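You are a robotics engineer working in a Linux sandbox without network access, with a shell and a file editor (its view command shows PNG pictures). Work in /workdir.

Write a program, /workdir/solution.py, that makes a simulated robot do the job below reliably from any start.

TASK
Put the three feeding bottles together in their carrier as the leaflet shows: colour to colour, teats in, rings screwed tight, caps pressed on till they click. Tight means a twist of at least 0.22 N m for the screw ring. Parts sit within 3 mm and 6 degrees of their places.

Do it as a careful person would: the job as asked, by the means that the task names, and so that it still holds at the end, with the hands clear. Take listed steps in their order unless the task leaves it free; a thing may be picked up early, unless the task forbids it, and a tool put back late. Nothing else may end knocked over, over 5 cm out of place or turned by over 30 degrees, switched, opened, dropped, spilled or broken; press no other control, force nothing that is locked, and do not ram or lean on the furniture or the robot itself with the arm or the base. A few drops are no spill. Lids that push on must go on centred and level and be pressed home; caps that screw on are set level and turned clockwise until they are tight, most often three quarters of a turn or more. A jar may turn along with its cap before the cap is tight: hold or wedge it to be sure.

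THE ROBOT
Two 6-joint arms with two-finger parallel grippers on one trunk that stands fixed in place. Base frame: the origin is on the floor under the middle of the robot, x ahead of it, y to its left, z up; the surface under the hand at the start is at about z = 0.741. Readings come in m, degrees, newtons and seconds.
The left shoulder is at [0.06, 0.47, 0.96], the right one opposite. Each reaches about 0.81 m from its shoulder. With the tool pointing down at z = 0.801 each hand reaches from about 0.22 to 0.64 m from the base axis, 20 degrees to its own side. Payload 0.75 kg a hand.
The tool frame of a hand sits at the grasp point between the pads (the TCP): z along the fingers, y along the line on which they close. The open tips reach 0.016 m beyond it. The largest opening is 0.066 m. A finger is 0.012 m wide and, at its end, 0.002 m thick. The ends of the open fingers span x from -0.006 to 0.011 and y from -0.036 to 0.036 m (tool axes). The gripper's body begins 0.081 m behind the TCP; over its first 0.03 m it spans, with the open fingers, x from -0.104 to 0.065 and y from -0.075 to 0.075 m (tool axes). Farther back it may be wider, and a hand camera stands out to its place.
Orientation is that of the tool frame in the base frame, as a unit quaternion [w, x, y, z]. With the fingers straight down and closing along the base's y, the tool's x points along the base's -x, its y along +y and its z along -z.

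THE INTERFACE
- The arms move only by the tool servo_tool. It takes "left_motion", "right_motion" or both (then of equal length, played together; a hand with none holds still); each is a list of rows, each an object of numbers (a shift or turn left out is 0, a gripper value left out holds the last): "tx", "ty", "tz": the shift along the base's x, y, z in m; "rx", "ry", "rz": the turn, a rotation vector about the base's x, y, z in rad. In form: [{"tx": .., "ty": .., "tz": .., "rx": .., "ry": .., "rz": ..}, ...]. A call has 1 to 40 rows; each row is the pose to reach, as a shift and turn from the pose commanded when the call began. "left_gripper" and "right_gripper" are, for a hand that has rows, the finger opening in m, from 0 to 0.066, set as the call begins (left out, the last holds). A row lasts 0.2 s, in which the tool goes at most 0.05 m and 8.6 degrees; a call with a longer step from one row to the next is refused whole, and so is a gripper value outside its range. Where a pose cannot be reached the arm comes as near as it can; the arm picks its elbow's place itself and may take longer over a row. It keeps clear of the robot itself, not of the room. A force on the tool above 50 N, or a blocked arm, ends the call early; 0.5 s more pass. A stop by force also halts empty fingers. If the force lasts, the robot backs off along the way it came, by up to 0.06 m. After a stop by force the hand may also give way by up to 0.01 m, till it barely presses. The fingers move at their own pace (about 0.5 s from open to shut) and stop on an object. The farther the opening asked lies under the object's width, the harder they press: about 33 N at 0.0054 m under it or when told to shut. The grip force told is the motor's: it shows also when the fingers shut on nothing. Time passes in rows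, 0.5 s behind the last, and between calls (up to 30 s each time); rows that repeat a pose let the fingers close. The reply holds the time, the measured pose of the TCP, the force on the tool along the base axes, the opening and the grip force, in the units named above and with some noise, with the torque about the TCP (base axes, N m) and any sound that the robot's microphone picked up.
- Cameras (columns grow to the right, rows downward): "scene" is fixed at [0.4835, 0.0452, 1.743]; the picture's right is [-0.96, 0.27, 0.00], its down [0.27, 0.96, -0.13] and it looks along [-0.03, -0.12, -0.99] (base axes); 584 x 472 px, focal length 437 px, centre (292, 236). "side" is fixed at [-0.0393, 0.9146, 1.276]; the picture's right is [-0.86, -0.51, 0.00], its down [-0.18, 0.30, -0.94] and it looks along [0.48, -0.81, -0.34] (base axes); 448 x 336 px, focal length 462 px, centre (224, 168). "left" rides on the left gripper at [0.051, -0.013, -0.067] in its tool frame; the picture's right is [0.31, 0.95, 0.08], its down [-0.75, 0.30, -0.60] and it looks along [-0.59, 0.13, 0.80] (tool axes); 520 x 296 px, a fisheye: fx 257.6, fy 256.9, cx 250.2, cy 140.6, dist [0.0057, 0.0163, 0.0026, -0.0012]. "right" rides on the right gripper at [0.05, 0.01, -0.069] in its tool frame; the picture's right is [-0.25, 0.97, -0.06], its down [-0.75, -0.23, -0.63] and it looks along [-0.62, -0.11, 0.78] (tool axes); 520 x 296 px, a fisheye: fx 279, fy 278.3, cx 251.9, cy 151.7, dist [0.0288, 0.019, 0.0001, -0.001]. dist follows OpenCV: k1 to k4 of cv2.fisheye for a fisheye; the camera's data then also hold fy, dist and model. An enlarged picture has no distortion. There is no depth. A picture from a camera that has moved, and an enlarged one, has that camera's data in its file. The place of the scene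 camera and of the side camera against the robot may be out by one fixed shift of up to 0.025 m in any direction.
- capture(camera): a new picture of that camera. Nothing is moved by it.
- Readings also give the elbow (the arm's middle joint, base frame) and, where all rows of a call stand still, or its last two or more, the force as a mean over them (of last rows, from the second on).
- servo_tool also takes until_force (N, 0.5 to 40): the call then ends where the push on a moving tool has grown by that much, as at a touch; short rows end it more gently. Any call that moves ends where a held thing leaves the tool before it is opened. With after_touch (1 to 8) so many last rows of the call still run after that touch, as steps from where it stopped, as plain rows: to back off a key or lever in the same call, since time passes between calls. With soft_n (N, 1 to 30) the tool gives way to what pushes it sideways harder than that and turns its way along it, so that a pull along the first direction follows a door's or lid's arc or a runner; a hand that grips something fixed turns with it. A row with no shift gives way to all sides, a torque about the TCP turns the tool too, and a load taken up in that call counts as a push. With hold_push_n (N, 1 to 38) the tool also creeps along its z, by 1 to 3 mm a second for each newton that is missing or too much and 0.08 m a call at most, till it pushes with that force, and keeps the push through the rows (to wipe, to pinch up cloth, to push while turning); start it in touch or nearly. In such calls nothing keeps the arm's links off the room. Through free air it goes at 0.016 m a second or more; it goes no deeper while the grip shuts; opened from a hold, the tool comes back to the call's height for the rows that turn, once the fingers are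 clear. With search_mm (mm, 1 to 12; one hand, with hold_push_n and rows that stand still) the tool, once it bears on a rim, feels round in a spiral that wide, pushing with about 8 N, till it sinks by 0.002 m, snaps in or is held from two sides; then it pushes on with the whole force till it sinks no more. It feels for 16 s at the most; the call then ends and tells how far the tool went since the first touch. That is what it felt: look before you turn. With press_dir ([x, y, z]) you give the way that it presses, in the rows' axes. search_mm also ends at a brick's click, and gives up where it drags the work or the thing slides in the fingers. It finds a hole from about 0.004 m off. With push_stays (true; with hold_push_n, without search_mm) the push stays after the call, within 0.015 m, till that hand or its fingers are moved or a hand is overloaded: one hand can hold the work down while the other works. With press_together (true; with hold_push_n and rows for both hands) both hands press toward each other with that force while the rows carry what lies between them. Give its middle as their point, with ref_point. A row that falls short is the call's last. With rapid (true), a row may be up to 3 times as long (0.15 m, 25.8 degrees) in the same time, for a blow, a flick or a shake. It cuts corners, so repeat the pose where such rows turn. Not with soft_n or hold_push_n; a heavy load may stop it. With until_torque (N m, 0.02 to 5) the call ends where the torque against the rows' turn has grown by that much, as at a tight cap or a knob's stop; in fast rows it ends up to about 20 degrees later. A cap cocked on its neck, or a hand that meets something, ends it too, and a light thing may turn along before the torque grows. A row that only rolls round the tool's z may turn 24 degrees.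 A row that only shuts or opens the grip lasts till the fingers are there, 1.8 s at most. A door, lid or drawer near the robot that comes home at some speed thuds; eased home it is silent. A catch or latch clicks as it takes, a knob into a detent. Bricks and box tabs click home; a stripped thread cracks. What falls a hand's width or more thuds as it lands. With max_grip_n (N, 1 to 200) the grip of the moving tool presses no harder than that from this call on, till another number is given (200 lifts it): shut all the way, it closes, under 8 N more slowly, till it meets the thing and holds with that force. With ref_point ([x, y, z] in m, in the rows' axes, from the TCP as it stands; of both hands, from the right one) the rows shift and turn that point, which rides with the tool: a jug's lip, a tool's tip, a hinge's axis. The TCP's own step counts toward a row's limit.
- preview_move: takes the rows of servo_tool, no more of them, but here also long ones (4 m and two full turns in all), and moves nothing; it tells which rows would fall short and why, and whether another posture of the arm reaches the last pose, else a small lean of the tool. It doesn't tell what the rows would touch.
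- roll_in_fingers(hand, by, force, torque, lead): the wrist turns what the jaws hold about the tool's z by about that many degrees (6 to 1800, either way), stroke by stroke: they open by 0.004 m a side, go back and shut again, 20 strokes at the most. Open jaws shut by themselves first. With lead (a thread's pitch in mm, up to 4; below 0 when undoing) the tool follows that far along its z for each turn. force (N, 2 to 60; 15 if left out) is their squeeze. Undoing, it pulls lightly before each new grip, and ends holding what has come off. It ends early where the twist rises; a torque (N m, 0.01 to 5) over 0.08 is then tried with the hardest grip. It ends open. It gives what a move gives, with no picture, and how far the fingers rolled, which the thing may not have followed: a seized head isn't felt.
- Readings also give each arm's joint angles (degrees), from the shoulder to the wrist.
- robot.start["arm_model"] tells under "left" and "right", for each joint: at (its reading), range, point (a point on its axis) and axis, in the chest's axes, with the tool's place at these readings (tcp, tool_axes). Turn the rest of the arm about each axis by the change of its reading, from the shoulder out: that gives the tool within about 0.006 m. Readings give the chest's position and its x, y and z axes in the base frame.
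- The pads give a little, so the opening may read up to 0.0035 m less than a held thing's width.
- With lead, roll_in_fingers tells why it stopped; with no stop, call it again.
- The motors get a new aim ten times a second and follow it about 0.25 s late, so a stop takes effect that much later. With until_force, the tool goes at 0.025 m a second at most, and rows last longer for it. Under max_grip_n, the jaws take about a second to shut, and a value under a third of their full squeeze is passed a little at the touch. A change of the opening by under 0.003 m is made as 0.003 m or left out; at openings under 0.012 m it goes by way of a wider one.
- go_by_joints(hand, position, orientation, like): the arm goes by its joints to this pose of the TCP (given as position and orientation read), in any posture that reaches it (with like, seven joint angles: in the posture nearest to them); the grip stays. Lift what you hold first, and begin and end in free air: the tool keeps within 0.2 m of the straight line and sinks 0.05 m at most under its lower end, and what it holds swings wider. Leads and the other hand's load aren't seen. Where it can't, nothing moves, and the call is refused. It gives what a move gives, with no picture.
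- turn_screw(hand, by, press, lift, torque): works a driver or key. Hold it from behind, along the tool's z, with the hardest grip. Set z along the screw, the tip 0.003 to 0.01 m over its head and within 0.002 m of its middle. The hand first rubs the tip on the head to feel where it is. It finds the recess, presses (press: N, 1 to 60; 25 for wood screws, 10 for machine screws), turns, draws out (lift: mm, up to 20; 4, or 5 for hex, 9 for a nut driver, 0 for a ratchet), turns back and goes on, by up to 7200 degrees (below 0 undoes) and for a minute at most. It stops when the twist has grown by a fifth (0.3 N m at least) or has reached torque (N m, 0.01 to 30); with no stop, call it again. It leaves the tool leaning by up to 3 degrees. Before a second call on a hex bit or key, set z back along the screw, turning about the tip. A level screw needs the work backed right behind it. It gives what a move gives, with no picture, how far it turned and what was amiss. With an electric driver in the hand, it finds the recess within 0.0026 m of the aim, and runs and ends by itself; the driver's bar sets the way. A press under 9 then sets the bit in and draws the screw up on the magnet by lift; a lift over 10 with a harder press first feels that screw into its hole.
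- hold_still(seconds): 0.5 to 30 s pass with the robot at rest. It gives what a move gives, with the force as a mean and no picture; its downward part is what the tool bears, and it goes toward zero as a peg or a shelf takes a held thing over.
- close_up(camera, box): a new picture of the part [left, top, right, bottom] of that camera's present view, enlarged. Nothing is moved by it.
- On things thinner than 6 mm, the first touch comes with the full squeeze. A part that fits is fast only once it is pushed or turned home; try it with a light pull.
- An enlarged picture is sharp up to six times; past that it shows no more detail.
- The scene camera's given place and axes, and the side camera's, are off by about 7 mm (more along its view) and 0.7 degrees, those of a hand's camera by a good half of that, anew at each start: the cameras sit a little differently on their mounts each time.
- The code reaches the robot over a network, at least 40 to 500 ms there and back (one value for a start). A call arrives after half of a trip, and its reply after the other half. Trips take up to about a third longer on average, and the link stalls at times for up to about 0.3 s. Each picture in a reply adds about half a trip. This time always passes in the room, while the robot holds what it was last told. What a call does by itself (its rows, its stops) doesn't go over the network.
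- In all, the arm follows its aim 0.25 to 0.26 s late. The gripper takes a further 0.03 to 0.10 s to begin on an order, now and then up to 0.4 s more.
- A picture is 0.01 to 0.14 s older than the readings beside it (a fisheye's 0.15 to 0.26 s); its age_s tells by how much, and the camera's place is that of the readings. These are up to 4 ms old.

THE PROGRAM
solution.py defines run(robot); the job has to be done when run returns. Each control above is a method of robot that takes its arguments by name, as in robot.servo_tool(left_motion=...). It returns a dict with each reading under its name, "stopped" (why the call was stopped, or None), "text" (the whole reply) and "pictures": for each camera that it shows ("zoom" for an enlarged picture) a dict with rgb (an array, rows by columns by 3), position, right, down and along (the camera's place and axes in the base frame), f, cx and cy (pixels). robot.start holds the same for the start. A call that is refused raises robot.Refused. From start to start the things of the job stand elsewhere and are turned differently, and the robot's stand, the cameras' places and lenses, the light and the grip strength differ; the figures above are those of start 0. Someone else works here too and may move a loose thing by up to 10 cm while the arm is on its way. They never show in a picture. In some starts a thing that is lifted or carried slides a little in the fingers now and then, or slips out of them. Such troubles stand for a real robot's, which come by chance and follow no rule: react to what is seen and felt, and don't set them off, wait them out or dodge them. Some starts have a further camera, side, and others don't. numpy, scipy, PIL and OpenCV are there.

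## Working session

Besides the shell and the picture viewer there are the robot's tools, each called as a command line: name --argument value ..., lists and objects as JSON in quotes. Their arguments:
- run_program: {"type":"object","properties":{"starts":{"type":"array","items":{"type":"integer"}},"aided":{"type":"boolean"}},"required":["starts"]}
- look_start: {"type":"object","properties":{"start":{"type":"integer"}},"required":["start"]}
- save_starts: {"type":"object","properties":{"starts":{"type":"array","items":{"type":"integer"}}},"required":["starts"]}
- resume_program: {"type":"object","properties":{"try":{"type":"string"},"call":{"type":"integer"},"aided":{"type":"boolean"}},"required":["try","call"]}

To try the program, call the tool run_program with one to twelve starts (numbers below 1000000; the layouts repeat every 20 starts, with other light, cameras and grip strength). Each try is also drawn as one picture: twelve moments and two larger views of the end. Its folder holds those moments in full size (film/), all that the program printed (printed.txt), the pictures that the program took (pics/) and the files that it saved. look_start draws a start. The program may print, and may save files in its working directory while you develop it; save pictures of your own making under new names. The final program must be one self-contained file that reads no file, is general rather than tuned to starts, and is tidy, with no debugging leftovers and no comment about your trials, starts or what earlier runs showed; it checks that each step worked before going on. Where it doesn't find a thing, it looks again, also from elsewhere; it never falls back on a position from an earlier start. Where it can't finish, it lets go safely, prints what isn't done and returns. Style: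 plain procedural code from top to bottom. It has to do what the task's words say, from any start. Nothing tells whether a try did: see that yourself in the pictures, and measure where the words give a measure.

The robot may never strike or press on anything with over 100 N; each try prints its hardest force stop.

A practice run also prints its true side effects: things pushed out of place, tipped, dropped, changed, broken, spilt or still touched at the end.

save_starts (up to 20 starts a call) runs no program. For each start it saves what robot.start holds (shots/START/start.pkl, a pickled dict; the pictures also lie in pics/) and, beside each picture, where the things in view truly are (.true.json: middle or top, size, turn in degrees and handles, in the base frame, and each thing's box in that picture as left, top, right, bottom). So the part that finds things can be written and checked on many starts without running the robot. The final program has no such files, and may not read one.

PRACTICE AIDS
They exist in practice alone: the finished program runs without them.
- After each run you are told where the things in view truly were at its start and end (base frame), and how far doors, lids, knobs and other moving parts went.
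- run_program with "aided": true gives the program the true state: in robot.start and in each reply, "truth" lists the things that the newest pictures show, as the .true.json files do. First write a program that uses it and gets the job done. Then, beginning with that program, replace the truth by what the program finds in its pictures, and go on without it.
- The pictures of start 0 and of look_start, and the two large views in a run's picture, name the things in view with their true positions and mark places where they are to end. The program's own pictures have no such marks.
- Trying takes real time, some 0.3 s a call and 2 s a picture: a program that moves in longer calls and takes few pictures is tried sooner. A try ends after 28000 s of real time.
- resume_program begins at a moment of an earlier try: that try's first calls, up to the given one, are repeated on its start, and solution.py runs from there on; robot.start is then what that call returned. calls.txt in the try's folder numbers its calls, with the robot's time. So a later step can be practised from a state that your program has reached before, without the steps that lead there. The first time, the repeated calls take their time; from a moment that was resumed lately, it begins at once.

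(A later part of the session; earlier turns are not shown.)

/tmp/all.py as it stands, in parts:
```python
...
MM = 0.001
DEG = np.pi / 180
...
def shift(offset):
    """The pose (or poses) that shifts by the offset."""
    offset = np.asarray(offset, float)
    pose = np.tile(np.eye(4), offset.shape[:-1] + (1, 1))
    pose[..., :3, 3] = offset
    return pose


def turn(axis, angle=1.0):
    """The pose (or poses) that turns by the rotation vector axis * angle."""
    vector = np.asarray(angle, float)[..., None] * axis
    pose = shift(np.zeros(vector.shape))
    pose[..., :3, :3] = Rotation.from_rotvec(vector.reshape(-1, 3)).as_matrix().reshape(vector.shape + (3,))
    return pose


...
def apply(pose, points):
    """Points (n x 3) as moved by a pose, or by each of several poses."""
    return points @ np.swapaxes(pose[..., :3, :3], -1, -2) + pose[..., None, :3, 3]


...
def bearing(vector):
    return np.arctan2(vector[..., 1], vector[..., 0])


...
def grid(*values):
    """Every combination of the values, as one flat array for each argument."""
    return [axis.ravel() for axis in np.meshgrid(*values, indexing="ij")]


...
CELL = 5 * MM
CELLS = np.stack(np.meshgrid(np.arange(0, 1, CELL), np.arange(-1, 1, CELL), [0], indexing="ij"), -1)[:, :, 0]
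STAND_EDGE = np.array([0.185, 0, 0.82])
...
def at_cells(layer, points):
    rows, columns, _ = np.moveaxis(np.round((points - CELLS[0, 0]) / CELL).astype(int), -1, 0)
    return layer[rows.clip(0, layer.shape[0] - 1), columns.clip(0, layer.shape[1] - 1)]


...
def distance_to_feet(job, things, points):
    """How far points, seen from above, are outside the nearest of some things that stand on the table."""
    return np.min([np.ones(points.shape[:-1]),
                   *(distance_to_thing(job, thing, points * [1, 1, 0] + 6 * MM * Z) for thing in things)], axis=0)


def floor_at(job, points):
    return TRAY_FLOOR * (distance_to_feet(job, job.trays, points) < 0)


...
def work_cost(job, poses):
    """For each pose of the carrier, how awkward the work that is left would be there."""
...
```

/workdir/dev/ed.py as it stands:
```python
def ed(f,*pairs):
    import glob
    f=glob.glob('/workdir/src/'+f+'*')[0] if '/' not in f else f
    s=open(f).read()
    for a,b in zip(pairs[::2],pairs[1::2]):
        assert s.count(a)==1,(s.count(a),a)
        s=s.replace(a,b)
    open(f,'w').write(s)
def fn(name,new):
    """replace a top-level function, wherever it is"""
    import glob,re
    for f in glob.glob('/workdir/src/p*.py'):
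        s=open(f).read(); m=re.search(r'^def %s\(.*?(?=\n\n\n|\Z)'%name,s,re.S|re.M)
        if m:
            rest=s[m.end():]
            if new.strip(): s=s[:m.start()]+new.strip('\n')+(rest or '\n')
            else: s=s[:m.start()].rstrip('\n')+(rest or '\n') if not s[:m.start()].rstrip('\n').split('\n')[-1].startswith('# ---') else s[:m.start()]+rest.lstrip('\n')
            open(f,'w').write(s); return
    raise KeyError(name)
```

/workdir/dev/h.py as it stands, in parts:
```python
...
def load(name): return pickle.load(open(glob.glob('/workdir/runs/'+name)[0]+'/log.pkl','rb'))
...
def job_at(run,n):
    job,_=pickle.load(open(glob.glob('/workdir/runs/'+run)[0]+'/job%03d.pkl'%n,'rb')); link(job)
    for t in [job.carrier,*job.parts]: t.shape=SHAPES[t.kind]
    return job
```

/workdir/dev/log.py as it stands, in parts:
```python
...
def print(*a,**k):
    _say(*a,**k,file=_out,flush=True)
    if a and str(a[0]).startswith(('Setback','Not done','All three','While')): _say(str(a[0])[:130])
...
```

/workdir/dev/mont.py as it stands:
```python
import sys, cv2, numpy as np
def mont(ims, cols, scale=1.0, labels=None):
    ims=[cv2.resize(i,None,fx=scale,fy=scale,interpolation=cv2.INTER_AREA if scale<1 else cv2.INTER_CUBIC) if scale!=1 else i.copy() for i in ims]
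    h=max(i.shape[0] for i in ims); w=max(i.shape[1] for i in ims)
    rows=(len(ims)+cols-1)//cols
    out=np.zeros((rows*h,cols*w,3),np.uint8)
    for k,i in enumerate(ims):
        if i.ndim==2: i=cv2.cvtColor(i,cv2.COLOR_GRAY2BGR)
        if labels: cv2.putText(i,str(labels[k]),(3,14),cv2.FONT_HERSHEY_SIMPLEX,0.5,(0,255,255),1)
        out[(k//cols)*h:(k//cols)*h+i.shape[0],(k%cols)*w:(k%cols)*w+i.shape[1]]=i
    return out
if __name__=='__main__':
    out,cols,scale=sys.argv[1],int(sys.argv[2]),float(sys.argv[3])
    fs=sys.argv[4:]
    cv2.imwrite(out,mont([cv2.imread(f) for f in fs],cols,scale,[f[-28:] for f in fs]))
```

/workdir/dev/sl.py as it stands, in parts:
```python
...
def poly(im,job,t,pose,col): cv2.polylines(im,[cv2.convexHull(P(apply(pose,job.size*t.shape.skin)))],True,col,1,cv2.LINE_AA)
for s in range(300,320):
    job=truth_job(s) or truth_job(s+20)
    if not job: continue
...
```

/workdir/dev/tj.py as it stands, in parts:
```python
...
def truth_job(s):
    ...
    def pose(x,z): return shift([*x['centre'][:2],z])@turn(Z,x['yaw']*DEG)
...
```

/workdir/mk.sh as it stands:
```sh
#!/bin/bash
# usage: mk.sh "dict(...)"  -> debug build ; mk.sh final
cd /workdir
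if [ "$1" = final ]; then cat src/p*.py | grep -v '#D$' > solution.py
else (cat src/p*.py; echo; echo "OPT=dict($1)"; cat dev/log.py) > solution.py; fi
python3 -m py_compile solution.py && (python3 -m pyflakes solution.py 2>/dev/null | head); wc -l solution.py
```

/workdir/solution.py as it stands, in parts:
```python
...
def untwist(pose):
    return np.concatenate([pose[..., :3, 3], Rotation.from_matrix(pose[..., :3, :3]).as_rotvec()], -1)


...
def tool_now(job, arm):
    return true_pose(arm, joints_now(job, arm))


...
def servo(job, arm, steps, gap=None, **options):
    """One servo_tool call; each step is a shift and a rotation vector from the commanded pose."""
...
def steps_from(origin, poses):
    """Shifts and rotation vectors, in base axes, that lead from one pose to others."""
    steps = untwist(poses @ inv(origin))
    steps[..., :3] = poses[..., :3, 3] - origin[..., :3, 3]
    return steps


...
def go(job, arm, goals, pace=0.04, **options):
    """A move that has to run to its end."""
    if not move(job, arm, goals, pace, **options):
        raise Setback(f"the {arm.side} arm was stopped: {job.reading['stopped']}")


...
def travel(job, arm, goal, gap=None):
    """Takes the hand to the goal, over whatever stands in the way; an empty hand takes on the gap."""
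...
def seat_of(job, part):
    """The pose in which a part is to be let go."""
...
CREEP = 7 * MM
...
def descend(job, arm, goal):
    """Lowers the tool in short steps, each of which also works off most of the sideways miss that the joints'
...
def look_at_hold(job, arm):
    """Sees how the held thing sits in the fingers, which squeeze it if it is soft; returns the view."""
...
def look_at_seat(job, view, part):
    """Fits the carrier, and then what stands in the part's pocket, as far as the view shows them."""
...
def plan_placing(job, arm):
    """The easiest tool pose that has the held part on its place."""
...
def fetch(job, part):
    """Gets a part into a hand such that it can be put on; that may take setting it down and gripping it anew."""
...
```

View /workdir/v/sl.png

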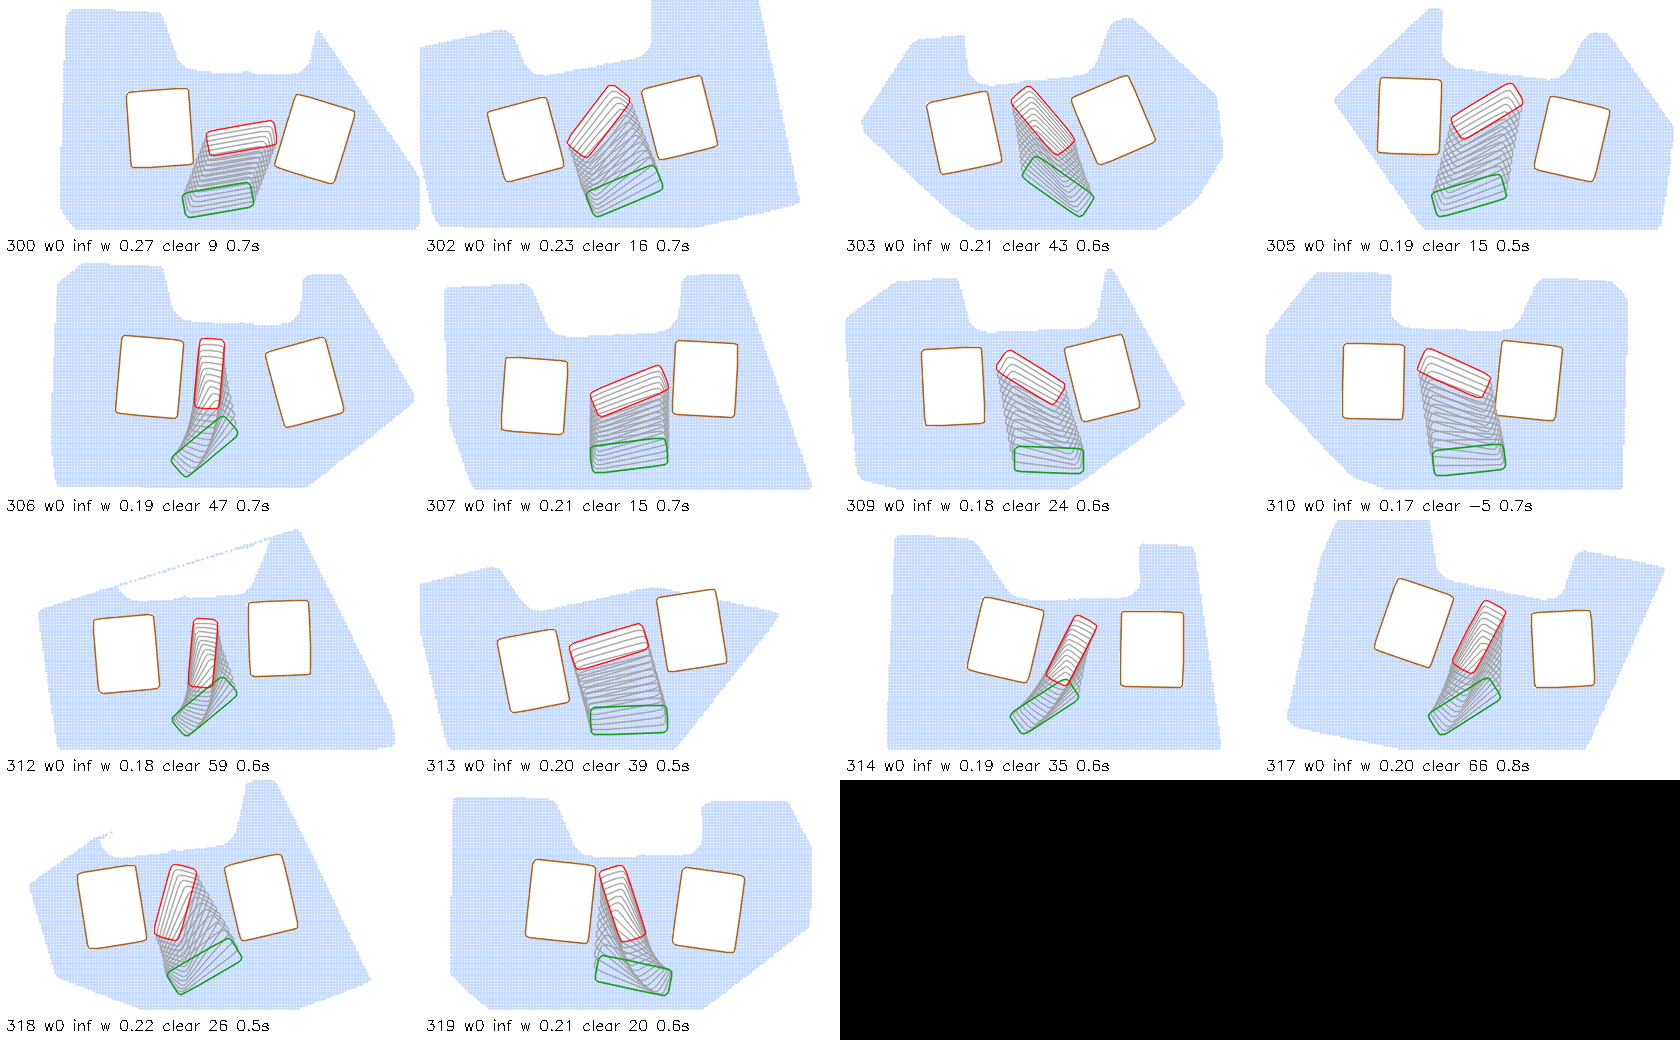

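```bash
cd /workdir && cat > /tmp/e.py <<'EOF'
import sys; sys.path.insert(0,'/workdir/dev')
from ed import *
fn('slide_way','''
def slide_way(job):
    """The poses through which the carrier slides, in a bow past the trays, to a bare spot where the work is easy."""
    carrier = job.carrier
    under = distance_to_feet(job, [carrier], CELLS) < 0.03
    free = (job.table.bare | under) & (floor_at(job, CELLS) == 0) & (CELLS[..., 0] > STAND_EDGE[0] + 0.01)
    inside, outside = (cv2.distanceTransform(mask.astype(np.uint8), cv2.DIST_L2, 5) for mask in (free, ~free))
    cramp = np.maximum(1 - (inside - outside) * CELL / 0.035, 0) ** 2
    edge = job.size * carrier.shape.skin[carrier.shape.skin[:, 2] < 3 * MM][::2]

    def poses(moves):
        return shift(moves * [1, 1, 0]) @ carrier.pose @ turn(Z, moves[..., 2])

    offsets = CELLS[::3, ::3][free[::3, ::3]] - carrier.pose[:3, 3]
    offsets = offsets[norm(offsets, axis=1) < 0.45]
    ends = np.vstack([offsets + angle * Z for angle in np.arange(-90, 91, 15) * DEG])
    costs = (work_cost(job, poses(ends)) + norm(ends * [0.5, 0.5, 0.15], axis=1)
             + at_cells(cramp, apply(poses(ends), edge)).max(-1))
    end, aside, angle = grid(np.argsort(costs)[:150], np.linspace(-0.09, 0.09, 9), np.linspace(-45, 45, 7) * DEG)
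    bows = aside[:, None] * turn(Z, bearing(ends[end]))[:, :3, 1] + np.outer(angle, Z)
    shares = np.linspace(0, 1, 13)[1:, None, None]
    ways = poses(shares * ends[end] + 4 * shares * (1 - shares) * bows)
    cramps = at_cells(cramp, apply(ways, edge)).max(-1)
    best = np.argmin(costs[end] + cramps.max(0) + cramps.mean(0) + norm(bows * [0.5, 0.5, 0.15], axis=1))
    print('   slide', ends[end[best]] * [1000, 1000, 1 / DEG], bows[best] * [1000, 1000, 1 / DEG], 'work %.2f' % work_cost(job, ways[-1:, best])[0], 'clear', (35 - 35 * cramps[:, best] ** .5).round())  #D
    return ways[:, best]
''')
EOF
python3 /tmp/e.py; python3 - <<'EOF'
s=open('/workdir/dev/sl.py').read()
s=s.replace("for s in range(300,320):\n    job=truth_job(s) or truth_job(s+20)","for s in [100,201,212,*range(300,320)]:\n    job=(truth_job(s) or truth_job(s+20)) if s>=300 else job_at('033_start%d'%s,{100:69,201:70,212:47}[s])")
open('/workdir/dev/sl.py','w').write(s)
EOF
python3 dev/sl.py
```

```text
100 w0 inf w 0.19 clear 30 1.2s
201 w0 inf w 0.18 clear 38 0.9s
212 w0 inf w 0.21 clear 57 1.2s
300 w0 inf w 0.19 clear 29 0.9s
302 w0 inf w 0.21 clear 44 1.1s
303 w0 inf w 0.21 clear 41 1.0s
305 w0 inf w 0.21 clear 45 1.2s
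306 w0 inf w 0.19 clear 51 1.0s
307 w0 inf w 0.19 clear 31 1.3s
309 w0 inf w 0.19 clear 31 0.9s
310 w0 inf w 0.20 clear 33 1.3s
312 w0 inf w 0.18 clear 55 0.9s
313 w0 inf w 0.20 clear 40 1.4s
314 w0 inf w 0.19 clear 44 0.9s
317 w0 inf w 0.20 clear 59 1.2s
318 w0 inf w 0.19 clear 52 1.1s
319 w0 inf w 0.21 clear 34 1.2s
```

View /workdir/v/sl.png

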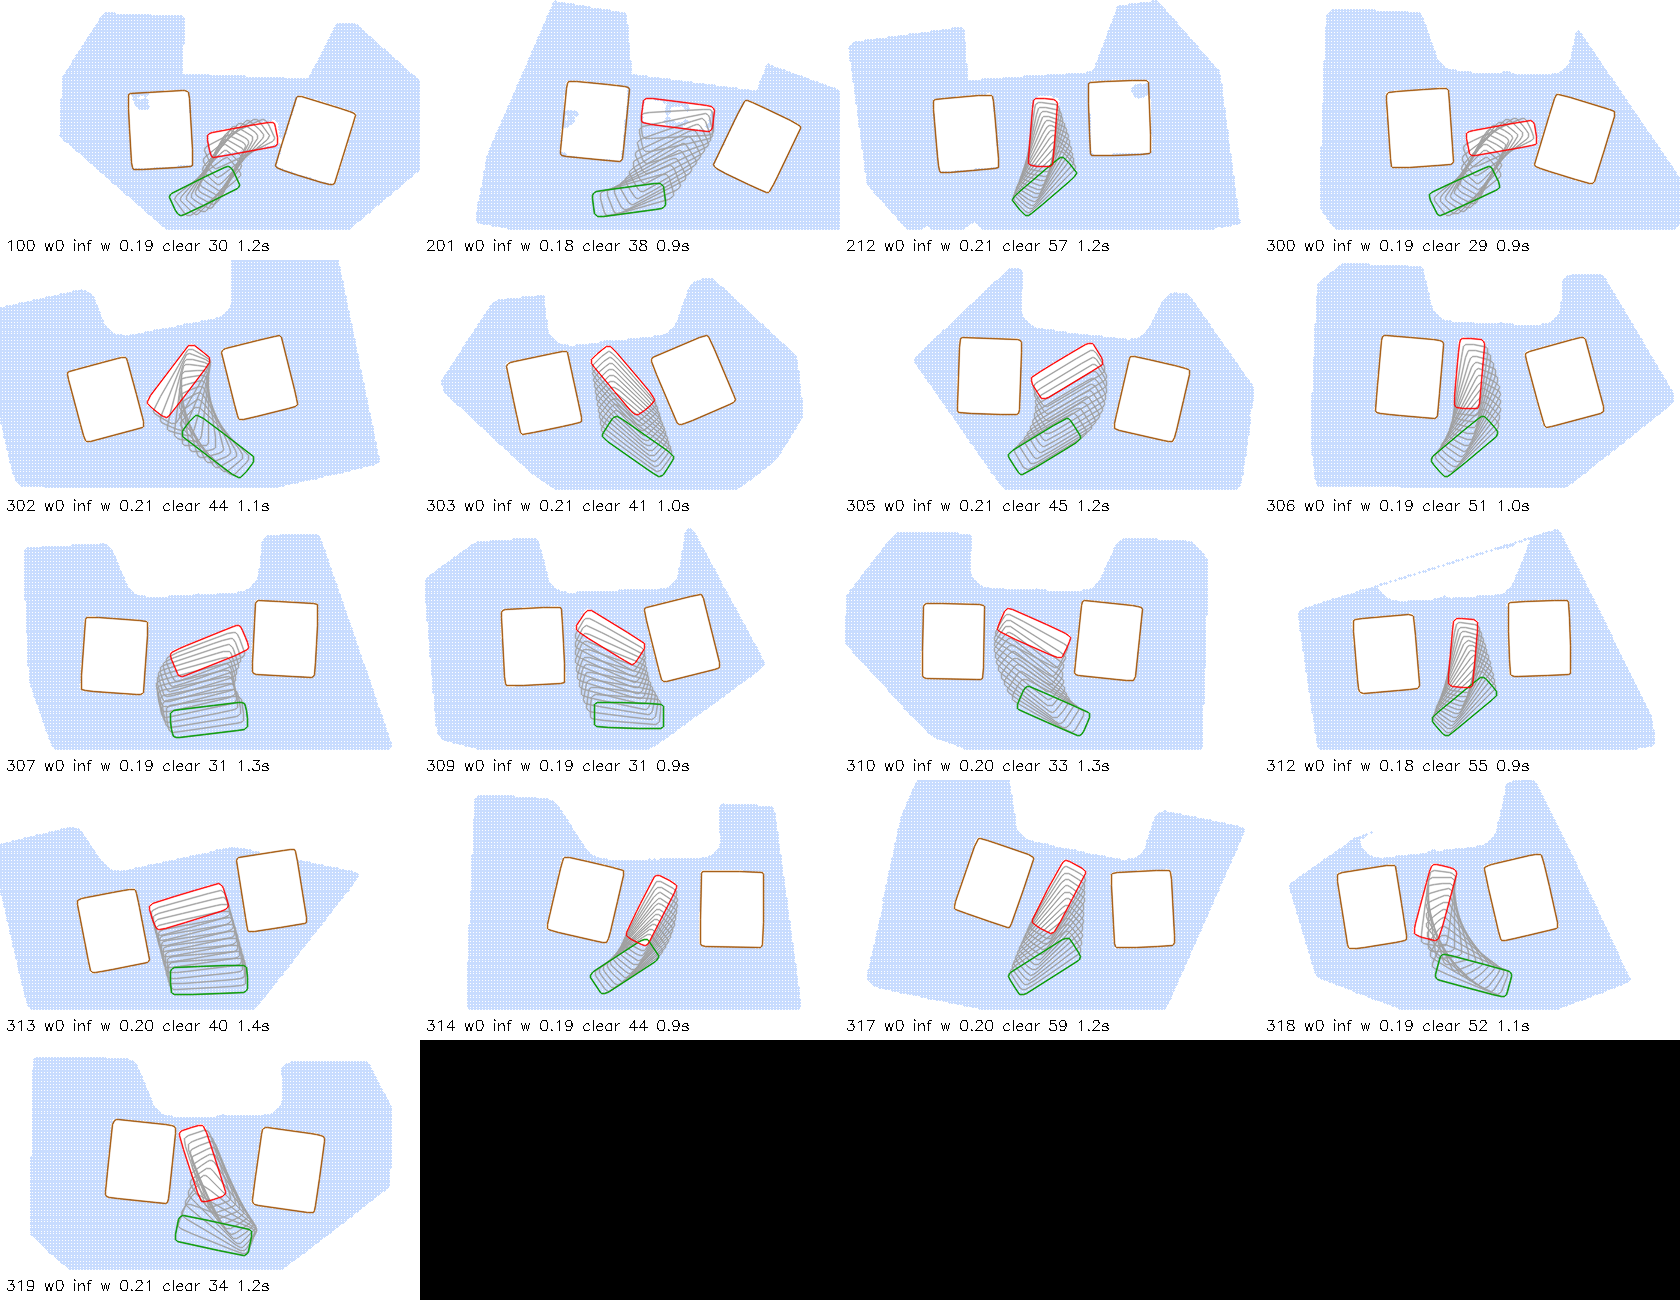

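```bash
cd /workdir && ./mk.sh "setbacks=2,until='blue teat'"
```

```text
1843 solution.py
```

run_program --starts '[201]' --aided true

```text
start 201: the program ran to its end; ended at 484 s after 234 calls; force stops 0; side effects: none; picture: runs/034_start201/film.png
truly, at the start (base frame, m): bottle carrier middle [0.569, -0.157, 0.766], turned -97.0 degrees; feeding bottle middle [0.625, 0.15, 0.8], turned 70.0 degrees; bottle teat middle [0.478, 0.07, 0.773], turned 131.0 degrees; feeding bottle middle [0.551, 0.192, 0.8], turned -163.0 degrees; bottle teat middle [0.529, 0.069, 0.773], turned 18.0 degrees; feeding bottle middle [0.463, 0.193, 0.8], turned -171.0 degrees; bottle teat middle [0.608, 0.068, 0.773], turned -70.0 degrees; screw ring middle [0.474, -0.374, 0.762], turned -138.0 degrees; teat cap middle [0.429, -0.445, 0.771], turned -156.0 degrees; screw ring middle [0.404, -0.344, 0.762], turned 164.0 degrees; teat cap middle [0.5, -0.492, 0.771], turned -81.0 degrees; screw ring middle [0.538, -0.403, 0.762], turned 31.0 degrees; teat cap middle [0.377, -0.413, 0.771], turned 74.0 degrees; ring drying tray middle [0.464, -0.423, 0.754], turned -115.0 degrees; hand towel middle [0.653, 0.727, 1.157], its own corners [[0.629, 0.561, 1.014], [0.689, 0.882, 1.015], [0.673, 0.894, 1.016], [0.622, 0.576, 1.016]], 9% lying open; leaflet middle [0.77, -0.224, 0.881], turned -97.0 degrees
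truly, at the end (base frame, m): bottle carrier middle [0.278, 0.01, 0.766], turned -82.0 degrees; feeding bottle middle [0.267, 0.087, 0.804], turned 8.0 degrees; bottle teat middle [0.267, 0.086, 0.867], turned 125.0 degrees; feeding bottle middle [0.278, 0.009, 0.804], turned 98.0 degrees; bottle teat middle [0.529, 0.069, 0.773], turned 18.0 degrees; feeding bottle middle [0.289, -0.068, 0.804], turned -172.0 degrees; bottle teat middle [0.608, 0.068, 0.773], turned -70.0 degrees; screw ring middle [0.474, -0.374, 0.762], turned -138.0 degrees; teat cap middle [0.429, -0.445, 0.771], turned -156.0 degrees; screw ring middle [0.404, -0.344, 0.762], turned 164.0 degrees; teat cap middle [0.5, -0.492, 0.771], turned -81.0 degrees; screw ring middle [0.538, -0.403, 0.762], turned 31.0 degrees; teat cap middle [0.377, -0.413, 0.771], turned 74.0 degrees; bottle drying tray middle [0.547, 0.121, 0.754], turned -95.0 degrees; ring drying tray middle [0.464, -0.423, 0.754], turned -115.0 degrees
cpu 42 s, calls 235
```

```bash
cd /workdir && cut -c1-210 runs/034_start201/out.txt
```

```text
   tray 0.91#0 0.88#1 next 0.00   ring 0.93#2 0.90#1 0.89#0 next 0.00   carrier 0.91#0 next 0.00   carrier 0.91#0 next 0.00   ring 0.92#2 0.90#1 0.89#0 next 0.00   teat 0.99#0 0.99#1 0.99#2 next 0.00   bottle 0
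<0.94>[6/6 9][5/5 1][6/6 0][10/10 0][8/8 1][5/5 0][9/9 1][6/6 0]<0.84>[5/5 10][5/4 2][6/6 1][7/7 2][7/7 1][6/6 0][4/5 1][7/7 0]
size 0.9912 [-0.7  0.   0.1  1.4 -1.7  2.1 -3.1  0.5 -7. ] [-0.5  0.   0.1  0.6  1.2 -2.9  3.6  1.2 -6.7]
map residual 0.6
   tray 0.95#0 0.91#1 next 0.00    #47 fit carrier sup 0.91 share 1.00 d[0. 0. 0. 0. 0. 0.] E[-0.2 -0.1 -0.2] tilt 0/0 yaw -0
   ring 0.90#2 0.89#1 0.88#0 next 0.00   teat 0.99#0 0.99#1 0.99#2 next 0.00   bottle 0.85#7 0.76#13 0.73#6 next 0.38   cap 0.84#0 0.83#1 0.79#2 next 0.00 missing []
tray E [0.1 1.2] [-3.4 -1.1]
==== carrier call 47 t 126
   slide [-284.2  162.9   15. ] [-22.4 -39.   30. ] work 0.18 clear [35. 35. 35. 35. 35. 35. 35. 35. 35. 35. 35. 35.]
   grasp right cost 0.44 tilt 8 strain 0.09 crowd 0.00 site 22 [31. 52. 61. -6. 59. 43.]
    #49 fit carrier sup 0.83 share 0.76 d[-0.4  0.1  0.   0.   0.  -0.1] E[-0.6 -0.1 -0.2] tilt 0/0 yaw -0
      [51]  off[ 0.5  0.7  1.   0.  -0.3 -0.3] F[-4. -3.  1.] T-0.04 g45.1
      gap 24.6 force 33
      [53] E[-0.7 -0.6 -0.2] tilt 0/0 yaw 1 off[ 8.  -9.7  0.   0.  -0.3  0.2] F[10.  2. -1.] T0.05 g24.6
      [54] E[-0.9 -1.9 -0.2] tilt 0/0 yaw 0 off[ 2.3  0.7 -1.6 -0.5 -0.2  0.7] F[ 8.  3. -2.] T0.21 g24.6
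      [55] E[-1.1 -1.4 -0.2] tilt 0/0 yaw 0 off[-7.2  4.2 -2.7 -0.5 -0.1  0.1] F[-1. -4.  0.] T0.03 g24.6
   tray 0.95#0 0.91#1 next 0.00    #65 fit carrier sup 0.94 share 1.00 d[-1.2  1.2  0.   0.   0.  -0.4] E[-0.3 -0.  -0.2] tilt 0/0 yaw -0
   ring 0.92#2 0.92#1 0.89#0 next 0.00   teat 0.99#0 0.99#2 0.98#1 next 0.00   bottle 0.80#7 0.77#13 0.74#8 next 0.43   cap 0.85#1 0.82#0 0.79#2 next 0.00 missing []
[8/8 0][8/8 0][3/3 1][1/1 1][1/1 0][2/3 2][6/6 2][1/1 2][4/4 1][8/8 1]
size 0.9913 [-0.7  0.   0.1  1.4 -1.8  2.2 -2.7  0.4 -6.9] [-0.5 -0.3  0.2  0.6  1.2 -2.8  3.2  1.1 -7.8]
map residual 0.6
==== pink bottle call 88 t 248
   grasp left cost 2.46 tilt 23 strain 0.44 crowd 0.38 site 57 [-30.  56.  47.   4.  56. -15.]
    #91 fit bottle sup 0.57 share 0.74 d[-0.8 -0.2  0.   0.   0.   0.9] E[-1.   0.3  0.1] tilt 0/0 yaw 1
    #91 fit bottle sup 0.57 share 0.74 d[-0.8 -0.2  0.   0.   0.   1.1] E[-1.   0.3  0.1] tilt 0/0 yaw 1
      [93]  off[-0.2 -1.2 -1.6 -0.   0.   0.1] F[-8.  5.  0.] T0.01 g66.0
      gap 50.6 force 32
    #96 fit held bottle sup 0.70 share 0.73 d[ 1.2  0.3 -0.3 -0.  -0.2 -0.1] E[-0.5  0.4 -1.1] tilt 1/1 yaw 1
   place cost 0.04 [-56.  19. 116. -25.  27.  43.]
   place cost 0.04 [-56.  19. 116. -25.  27.  43.]
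    #98 fit held bottle sup 0.69 share 0.73 d[ 0.1  0.  -0.1  0.1  0.1 -0.1] E[-0.1  0.4 -0.6] tilt 20/20 yaw 0
    #98 fit carrier sup 0.77 share 0.41 d[0.3 0.1 0.  0.  0.  0.1] E[-0.1 -0.2 -0.2] tilt 0/0 yaw -0
 (-0.6 1.2 6.7|2) (-0.4 0.7 2.3|2) (-0.5 0.8 -0.8|2)
    #103 fit held bottle sup 0.64 share 0.72 d[ 0.1  0.  -0.1 -0.   0.1 -0.1] E[0.1 0.  0.1] tilt 1/0 yaw 1
 (-0.5 0.7 18.1|2) (-0.0 -0.6 14.2|3) (0.2 -0.2 9.3|1) (-0.4 0.4 4.4|2) (-0.6 0.5 -0.0|1)
 (-0.6 0.5 20.0|1) (0.0 0.1 14.6|3) (0.4 0.3 9.7|2) (0.4 0.4 5.2|2) (0.8 -0.1 1.4|7) (0.9 -0.2 1.3|17) (1.0 -0.4 1.2|17)
    #114 fit held bottle sup 0.67 share 0.67 d[ 0.  -0.   0.  -0.   0.1 -0.1] E[0.5 0.2 0.2] tilt 0/0 yaw 1
      down [0.4 0.8 0.2] lean 0.3
    #119 fit carrier+ sup 0.76 share 0.47 d[ 0.  -0.3  0.   0.   0.  -0.4] E[-0.4 -0.2 -0.2] tilt 0/0 yaw -1
    #119 fit bottle sup 0.65 share 0.49 d[ 0.1 -0.1 -0.1  0.1  0.1  0.4] E[-0.2  0.4 -0.1] tilt 0/0 yaw 1
      miss [ 0.   0.  -0.1] lean 0.1
==== blue bottle call 119 t 302
   grasp left cost 0.18 tilt 16 strain 0.01 crowd 0.00 site 57 [-33.  45.  69.  13.  59. 120.]
    #121 fit bottle sup 0.79 share 0.62 d[ 0.1 -0.   0.   0.   0.  -0.5] E[ 0.4 -0.1  0.1] tilt 0/0 yaw -1
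      [123]  off[-0.6  0.4  0.2  0.1  0.3  0.1] F[-6.  4.  2.] T0.02 g65.5
      gap 50.6 force 33
    #126 fit held bottle sup 0.79 share 0.67 d[-0.5 -0.1  0.2  0.2 -0.1  0. ] E[-0.1 -0.  -0.1] tilt 0/0 yaw -1
   place cost 0.15 [ -61.   31.   93.  -10.   43. -155.]
   place cost 0.15 [ -61.   31.   93.  -10.   43. -155.]
    #129 fit held bottle sup 0.82 share 0.67 d[-0.1 -0.   0.1 -0.   0.2 -0. ] E[-0.8 -0.   0.5] tilt 20/20 yaw 0
    #129 fit carrier+ sup 0.82 share 0.49 d[-0.   0.6  0.   0.   0.   0.2] E[ 0.2 -0.1 -0.2] tilt 0/0 yaw -0
 (-0.0 1.0 9.5|2) (0.2 0.2 5.0|3) (0.8 -0.0 -0.1|2)
    #134 fit held bottle sup 0.74 share 0.67 d[ 0.1  0.1 -0.1  0.1 -0.2 -0. ] E[-0.4 -0.1  0.7] tilt 0/0 yaw -0
    #134 fit carrier+ sup 0.78 share 0.28 d[-0.1 -0.4  0.   0.   0.   0. ] E[-0.1 -0.1 -0.2] tilt 0/0 yaw -0
 (0.9 0.3 18.7|2) (0.6 0.1 13.9|2) (0.4 -0.4 9.2|3) (-0.3 0.7 3.9|2) (-0.3 0.5 -0.1|2)
 (-0.3 0.5 19.9|2) (-0.1 -0.1 15.0|2) (-0.5 0.6 9.7|2) (-0.3 -0.2 5.1|2) (-0.2 -0.3 1.8|7) (-0.1 -0.6 1.6|15) (-0.0 -0.6 1.6|16)
    #145 fit held bottle sup 0.78 share 0.67 d[ 0.  -0.  -0.  -0.1  0.  -0. ] E[-0.2  0.2  0.5] tilt 0/0 yaw -1
      down [0.6 0.  0.5] lean 0.2
    #150 fit carrier+ sup 0.72 share 0.49 d[ 0.3 -0.1  0.   0.   0.  -0.2] E[-0.2 -0.4 -0.2] tilt 0/0 yaw -1
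    #150 fit bottle sup 0.56 share 0.63 d[-0.1 -0.4 -0.1 -0.3 -0.   0.2] E[-0.2  0.3 -0.1] tilt 0/0 yaw -0
    #150 fit bottle sup 0.54 share 0.62 d[-0.1 -0.3  0.  -0.2  0.   0.6] E[-0.2  0.3  0. ] tilt 0/0 yaw 0
    #150 fit bottle sup 0.56 share 0.63 d[-0.1 -0.5 -0.1 -0.4  0.   0.7] E[-0.3  0.1 -0.1] tilt 0/0 yaw 0
      miss [ 0.6 -0.1 -0.1] lean 0.3
==== green bottle call 150 t 358
   grasp left cost 0.12 tilt 16 strain 0.00 crowd 0.00 site 57 [ -28.   31.   93.  -19.   48. -118.]
    #152 fit bottle sup 0.82 share 0.62 d[-0.3  0.3  0.   0.   0.  -0.1] E[-0.8  0.7  0.1] tilt 0/0 yaw -0
      [154]  off[ 0.2 -0.5 -0.1  0.1 -0.2  0.2] F[-5.  3.  2.] T-0.07 g66.0
      gap 50.6 force 33
    #157 fit held bottle sup 0.71 share 0.69 d[-0.1  0.4 -0.3 -0.3 -0.2 -0. ] E[-0.6  0.6 -0.8] tilt 1/0 yaw -0
   place cost 1.07 [ -64.   44.   69.   -8.   53. -161.]
   place cost 1.07 [ -64.   44.   69.   -8.   53. -161.]
    #159 fit held bottle sup 0.70 share 0.69 d[-0.1  0.1  0.1  0.2  0.1 -0. ] E[-0.8 -0.2  0. ] tilt 0/0 yaw -0
    #159 fit carrier+ sup 0.72 share 0.32 d[-0.1  0.1  0.   0.   0.   0.1] E[-0.1 -0.3 -0.2] tilt 0/0 yaw -0
 (0.0 -0.3 9.9|2) (-0.0 -0.3 6.9|2) (-0.2 -0.2 1.6|2) (-0.3 0.2 -1.1|1)
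    #165 fit held bottle sup 0.77 share 0.69 d[ 0.1 -0.  -0.  -0.  -0.1  0. ] E[-0.1  0.5 -0.1] tilt 1/0 yaw -1
    #165 fit carrier+ sup 0.75 share 0.33 d[0.1 0.3 0.  0.  0.  0.2] E[ 0.2 -0.4 -0.2] tilt 0/0 yaw -0
 (-0.8 0.5 17.9|1) (-0.5 -0.4 14.1|2) (0.1 -0.0 9.2|2) (0.1 -0.3 4.9|5) (0.2 -0.4 4.7|14)
    #170 fit held bottle sup 0.74 share 0.69 d[ 0.1 -0.  -0.1 -0.  -0.1  0. ] E[-0.1 -0.  -0.4] tilt 1/0 yaw -0
      down [ 0.2  0.2 23.6] lean 0.4
   place cost 1.05 [ -64.   44.   69.   -8.   53. -161.]
    #173 fit held bottle sup 0.68 share 0.69 d[-0.1 -0.   0.1 -0.   0.2  0. ] E[-0.3 -0.4  0.6] tilt 1/0 yaw -0
    #173 fit carrier+ sup 0.71 share 0.29 d[ 0.1 -0.2  0.   0.   0.  -0.2] E[ 0.  -0.6 -0.2] tilt 0/0 yaw -1
 (-0.3 0.5 10.6|0) (0.0 0.4 5.7|3) (0.4 0.0 1.6|2) (0.4 -0.8 -0.6|2)
    #179 fit held bottle sup 0.72 share 0.69 d[ 0.1  0.1 -0.   0.1 -0.3  0. ] E[-0.8  0.3  0.4] tilt 0/0 yaw 0
    #179 fit carrier+ sup 0.73 share 0.32 d[-0.1 -0.2  0.   0.   0.   0.2] E[-0.2 -0.5 -0.2] tilt 0/0 yaw -0
 (0.2 -0.5 18.4|2) (-0.2 0.4 13.4|2) (0.0 0.0 9.0|2) (-0.2 0.0 4.7|5) (-0.0 0.0 4.6|10) (-0.0 -0.2 4.6|13)
    #185 fit held bottle sup 0.75 share 0.69 d[ 0.   0.  -0.  -0.  -0.   0.1] E[ 0.  -0.2  0.6] tilt 0/0 yaw 0
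      down [ 0.1 -0.  23.6] lean 0.2
   place cost 1.05 [ -64.   44.   69.   -8.   52. -161.]
    #188 fit held bottle sup 0.69 share 0.69 d[-0.1 -0.1  0.1 -0.1  0.2 -0. ] E[-0.5  0.3  0. ] tilt 1/1 yaw -0
    #188 fit carrier+ sup 0.74 share 0.29 d[ 0.2 -0.2  0.   0.   0.  -0.1] E[-0.4 -0.7 -0.2] tilt 0/0 yaw -0
 (-1.6 -0.5 10.1|2) (-1.5 -1.1 6.7|1) (-1.1 -0.6 1.4|3) (-0.6 0.1 -0.1|2)
    #194 fit held bottle sup 0.75 share 0.69 d[ 0.1  0.1 -0.1  0.  -0.2  0. ] E[-0.8 -0.1 -0.2] tilt 0/0 yaw -0
    #194 fit carrier+ sup 0.74 share 0.33 d[-0.2  0.   0.   0.   0.   0.1] E[-0.4 -0.5 -0.2] tilt 0/0 yaw -0
 (-1.0 0.2 18.8|2) (-0.7 -0.1 14.7|1) (-0.3 -0.8 9.3|2) (-0.3 0.4 4.0|3) (0.4 1.0 -0.6|1)
 (0.4 1.0 19.4|1) (0.9 -0.1 15.0|2) (0.7 0.1 10.4|2) (0.6 0.1 4.8|2) (0.9 0.3 1.9|4) (1.0 0.2 1.9|7)
    #204 fit held bottle sup 0.77 share 0.67 d[-0.  -0.   0.  -0.1 -0.  -0. ] E[ 0.3  0.1 -0.1] tilt 1/0 yaw -0
      down [-0.1  1.1  0.9] lean 0.2
    #209 fit carrier+ sup 0.71 share 0.50 d[0.3 0.1 0.  0.  0.  0.2] E[-0.3 -0.7 -0.2] tilt 0/0 yaw -0
    #209 fit bottle sup 0.67 share 0.70 d[ 0.  -0.1  0.1  0.   0.  -0. ] E[-0.6  0.5  0.1] tilt 0/0 yaw -0
      miss [ 0.1 -0.   0.1] lean 0.0
==== pink teat call 209 t 444
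   grasp left cost 0.11 tilt 16 strain 0.02 crowd 0.00 site 32 [ -39.   47.   68.  -13.   53. -141.]
    #211 fit teat sup 0.98 share 1.00 d[ 0.1  0.2  0.   0.   0.  -0. ] E[ 0.2  0.1 -0.2] tilt 0/0
      [213]  off[-0.1 -0.5 -0.9 -0.2  0.1  0.2] F[-6.  5.  1.] T-0.05 g34.5
      gap 11.5 force 12
    #216 fit held teat sup 0.97 share 0.63 d[-0.1 -0.2 -0.  -0.2 -0.1 -0. ] E[-0.2  0.5 -0. ] tilt 1/1
   place cost 0.00 [ -57.   14.  108.  -12.   46. -151.]
   place cost 0.00 [ -57.   14.  108.  -12.   46. -151.]
    #218 fit held teat sup 0.91 share 0.63 d[ 0.  -0.  -0.1 -0.  -0.2 -0. ] E[ 0.4  0.3 -0.5] tilt 0/0
    #218 fit carrier+ sup 0.63 share 0.26 d[-0.3  0.4  0.   0.   0.  -0.5] E[ 0.1 -0.4 -0.2] tilt 0/0 yaw -1
    #218 fit bottle sup 0.51 share 0.67 d[ 0.1  0.2 -0.1  0.   0.  -0. ] E[ 0.3  0.3 -0.1] tilt 0/0 yaw 0
      top 0.50 share 0.67
 (-0.3 0.2 10.4|2) (-0.1 0.4 5.2|2) (0.1 -0.3 0.7|2)
    #223 fit held teat sup 0.81 share 0.63 d[ 0.1  0.  -0.3 -0.  -0.  -0. ] E[-0.5 -0.  -0.5] tilt 1/0
    #223 fit carrier+ sup 0.69 share 0.30 d[ 0.  -0.3  0.   0.   0.   0.1] E[-0.2 -0.5 -0.2] tilt 0/0 yaw -0
    #223 fit bottle sup 0.43 share 0.29 d[-0.   0.  -0.1  0.   0.1  0. ] E[-0.2  0.1 -0.2] tilt 0/0 yaw 1
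      top 0.43 share 0.29
 (0.6 0.1 17.4|2) (0.6 0.8 11.6|2) (0.7 0.7 6.6|2) (0.4 0.8 2.2|2) (-0.3 -2.0 2.4|5) (0.3 -3.1 2.5|4)
    #229 fit held teat sup 0.78 share 0.63 d[-0.1 -0.4 -0.2 -0.4 -0.1  0. ] E[0.6 1.1 0.4] tilt 2/1
      down [3.2 0.5 1.3] lean 0.8
    #234 fit carrier+ sup 0.73 share 0.35 d[-0.3 -0.2  0.   0.   0.   0.3] E[-0.5 -0.2 -0.2] tilt 0/0 yaw -0
    #234 fit teat sup 0.95 share 1.00 d[-0.1 -0.1  0.1 -0.   0.2 -0. ] E[ 0.1  0.  -0.8] tilt 0/0
      miss [ 0.1 -0.2  0.1] lean 0.2
==== blue teat call 234 t 484
```

```bash
cd /workdir && for f in runs/030_*/out.txt runs/027_*/out.txt runs/026_*/out.txt; do echo -n "$f: "; awk '/^====/{k=$3} /^      down/{if(k=="bottle") {gsub(/[\[\]]/," "); printf "%s ",$4}}' $f; echo; done; python3 - <<'EOF'
import sys; sys.path.insert(0,'/workdir/dev')
from h import *
L=load('034_start201')
for i in list(range(165,171))+list(range(179,186))+list(range(194,205))+[209]:
    n,kw,r=L[i]
    if n=='capture':
        for x in r['truth']:
            if x['name'] in('bottle carrier','feeding bottle'): print(i,x['name'],x['centre'],x['yaw'],x['tilt'],x['size'])
EOF
```

```text
runs/030_start209/out.txt: 0.7 0.9 1. 
runs/030_start210/out.txt: -0.4 -1.2 -1.3 
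runs/030_start211/out.txt: 30.9 30.6 30.7 31.5 31.3 31. 4.6 3.8 4.1 
runs/030_start212/out.txt: 22.1 23.2 24.6 26.2 25.1 25.9 26. 25.9 25.9 25.8 25.7 26.4 
runs/030_start213/out.txt: -0.2 0.1 0. 
runs/030_start214/out.txt: 0. -0. 0.5 
runs/030_start215/out.txt: 25.7 25.2 26.8 27.1 27.9 26.5 26.7 26. 28.7 26.5 29.8 25.9 
runs/030_start217/out.txt: -0.6 
runs/030_start218/out.txt: 0.7 0.6 0. 
runs/030_start219/out.txt: -0.7 25. 26.1 25.3 25.9 25.4 24.7 0.3 24.7 24.6 24.5 
runs/027_start104/out.txt: -0.7 
runs/027_start105/out.txt: 1. 1.6 1. 
runs/027_start106/out.txt: -0.5 -0.5 -0.5 
runs/027_start107/out.txt: 1.4 1.3 1.3 
runs/027_start108/out.txt: 20.8 
runs/026_start103/out.txt: 
165 bottle carrier [0.278, 0.01, 0.766] -82.0 0 [0.238, 0.085, 0.036]
165 feeding bottle [0.268, 0.086, 0.804] 7.0 0 [0.052, 0.052, 0.096]
165 feeding bottle [0.278, 0.009, 0.804] 98.0 0 [0.052, 0.052, 0.096]
165 feeding bottle [0.288, -0.067, 0.841] -172.0 1 [0.052, 0.052, 0.096]
170 bottle carrier [0.278, 0.01, 0.766] -82.0 0 [0.238, 0.085, 0.036]
170 feeding bottle [0.268, 0.086, 0.804] 7.0 0 [0.052, 0.052, 0.096]
170 feeding bottle [0.278, 0.009, 0.804] 98.0 0 [0.052, 0.052, 0.096]
170 feeding bottle [0.289, -0.067, 0.828] -172.0 1 [0.052, 0.052, 0.096]
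179 bottle carrier [0.278, 0.01, 0.766] -82.0 0 [0.238, 0.085, 0.036]
179 feeding bottle [0.268, 0.086, 0.804] 7.0 0 [0.052, 0.052, 0.096]
179 feeding bottle [0.278, 0.009, 0.804] 98.0 0 [0.052, 0.052, 0.096]
179 feeding bottle [0.289, -0.068, 0.841] -173.0 0 [0.052, 0.052, 0.096]
185 bottle carrier [0.278, 0.01, 0.766] -82.0 0 [0.238, 0.085, 0.036]
185 feeding bottle [0.268, 0.086, 0.804] 7.0 0 [0.052, 0.052, 0.096]
185 feeding bottle [0.278, 0.009, 0.804] 98.0 0 [0.052, 0.052, 0.096]
185 feeding bottle [0.288, -0.067, 0.827] -173.0 0 [0.052, 0.052, 0.096]
194 bottle carrier [0.278, 0.01, 0.766] -82.0 0 [0.238, 0.085, 0.036]
194 feeding bottle [0.268, 0.086, 0.804] 7.0 0 [0.052, 0.052, 0.096]
194 feeding bottle [0.278, 0.009, 0.804] 98.0 0 [0.052, 0.052, 0.096]
194 feeding bottle [0.288, -0.067, 0.842] -172.0 0 [0.052, 0.052, 0.096]
204 bottle carrier [0.278, 0.01, 0.766] -82.0 0 [0.238, 0.085, 0.036]
204 feeding bottle [0.268, 0.086, 0.804] 7.0 0 [0.052, 0.052, 0.096]
204 feeding bottle [0.278, 0.009, 0.804] 98.0 0 [0.052, 0.052, 0.096]
204 feeding bottle [0.289, -0.067, 0.805] -172.0 1 [0.052, 0.052, 0.096]
209 bottle carrier [0.278, 0.01, 0.766] -82.0 0 [0.238, 0.085, 0.036]
209 feeding bottle [0.268, 0.086, 0.804] 7.0 0 [0.052, 0.052, 0.096]
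209 feeding bottle [0.278, 0.009, 0.804] 98.0 0 [0.052, 0.052, 0.096]
209 feeding bottle [0.289, -0.068, 0.804] -172.0 0 [0.052, 0.052, 0.096]
```

```bash
cd /workdir && ./mk.sh "setbacks=1,resume='/workdir/runs/034_start201/job150.pkl'" && cat >> solution.py <<'EOF'

def wriggle(job, arm, radius, swing):
    phase=np.linspace(0,4*np.pi,17)[1:]
    fade=np.minimum(1,np.minimum(phase,4*np.pi-phase)/(np.pi/2))
    tool=tool_now(job,arm); pivot=shift(arm.held.pose[:3,3])
    poses=shift(radius*fade[:,None]*turn(Z,phase)[:,:3,0])@pivot@turn(Z,swing*np.sin(1.5*phase))@inv(pivot)@tool
    servo(job,arm,steps_from(tool,poses))
def work(job):
    part=job.parts[2]; arm=fetch(job,part)
    spin = inv(seat_of(job, part)) @ plan_placing(job, arm).tool @ arm.hold
    def over(h,o=(0,0,0)): return shift([o[0]*MM,o[1]*MM,h*MM])@seat_of(job,part)@turn(Z,o[2]*DEG)@spin@inv(arm.hold)
    travel(job,arm,over(60)); descend(job,arm,over(38)); look_at_seat(job, look_at_hold(job, arm), part)
    def h(): return (inv(seat_of(job,part))@part.pose)[2,3]*1000
    def rep(t): print('  ',t,(untwist(inv(seat_of(job,part)@spin)@part.pose)*np.repeat([1000,1/DEG],3)).round(1),job.reading[arm.side+'_wrist_force'],job.reading['t'])
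    for mode in ('wriggle','roll','search'):
      for o in [(-1,0,0),(2,0,0),(0,2,0),(0,-2,0),(-3,0,0),(0,0,3),(-1,1,-3)]:
        print(mode,o); go(job,arm,[over(45,o)],CREEP); descend(job,arm,over(19,o)); rep('plain')
        if h()>22:
            if mode=='search':
                r=servo(job,arm,np.zeros((2,6)),hold_push_n=6,search_mm=4,press_dir=[0,0,-1]); rep('search'); print(r['text'][-400:].replace('\n',' | '))
            else:
              for k in (1,2):
                wriggle(job,arm,2*k*MM*(mode=='wriggle'),2*k*DEG); rep(mode)
                if h()<21: break
    go(job,arm,[over(45)],CREEP); look_at_seat(job, look_at_hold(job, arm), part)
    raise SystemExit
EOF
```

```text
1843 solution.py
```

resume_program --try "034_start201" --call 150 --aided true

```text
start 201: the program ran to its end; ended at 608 s after 129 calls; force stops 0; side effects: feed green is still touched; picture: runs/035_start201/film.png
truly, at the start (base frame, m): bottle carrier middle [0.569, -0.157, 0.766], turned -97.0 degrees; feeding bottle middle [0.625, 0.15, 0.8], turned 70.0 degrees; bottle teat middle [0.478, 0.07, 0.773], turned 131.0 degrees; feeding bottle middle [0.551, 0.192, 0.8], turned -163.0 degrees; bottle teat middle [0.529, 0.069, 0.773], turned 18.0 degrees; feeding bottle middle [0.463, 0.193, 0.8], turned -171.0 degrees; bottle teat middle [0.608, 0.068, 0.773], turned -70.0 degrees; screw ring middle [0.474, -0.374, 0.762], turned -138.0 degrees; teat cap middle [0.429, -0.445, 0.771], turned -156.0 degrees; screw ring middle [0.404, -0.344, 0.762], turned 164.0 degrees; teat cap middle [0.5, -0.492, 0.771], turned -81.0 degrees; screw ring middle [0.538, -0.403, 0.762], turned 31.0 degrees; teat cap middle [0.377, -0.413, 0.771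], turned 74.0 degrees; ring drying tray middle [0.464, -0.423, 0.754], turned -115.0 degrees; hand towel middle [0.653, 0.727, 1.157], its own corners [[0.629, 0.561, 1.014], [0.689, 0.882, 1.015], [0.673, 0.894, 1.016], [0.622, 0.576, 1.016]], 9% lying open; leaflet middle [0.77, -0.224, 0.881], turned -97.0 degrees
truly, at the end (base frame, m): bottle carrier middle [0.276, 0.012, 0.766], turned -83.0 degrees; feeding bottle middle [0.267, 0.088, 0.804], turned 7.0 degrees; bottle teat middle [0.478, 0.07, 0.773], turned 131.0 degrees; feeding bottle middle [0.276, 0.011, 0.804], turned 97.0 degrees; bottle teat middle [0.529, 0.069, 0.773], turned 18.0 degrees; feeding bottle middle [0.288, -0.063, 0.844], turned -172.0 degrees; bottle teat middle [0.608, 0.068, 0.773], turned -70.0 degrees; screw ring middle [0.474, -0.374, 0.762], turned -138.0 degrees; teat cap middle [0.429, -0.445, 0.771], turned -156.0 degrees; screw ring middle [0.404, -0.344, 0.762], turned 164.0 degrees; teat cap middle [0.5, -0.492, 0.771], turned -81.0 degrees; screw ring middle [0.538, -0.403, 0.762], turned 31.0 degrees; teat cap middle [0.377, -0.413, 0.771], turned 74.0 degrees; bottle drying tray middle [0.547, 0.121, 0.754], turned -95.0 degrees; ring drying tray middle [0.464, -0.423, 0.754], turned -115.0 degrees
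cpu 2 s, calls 130
```

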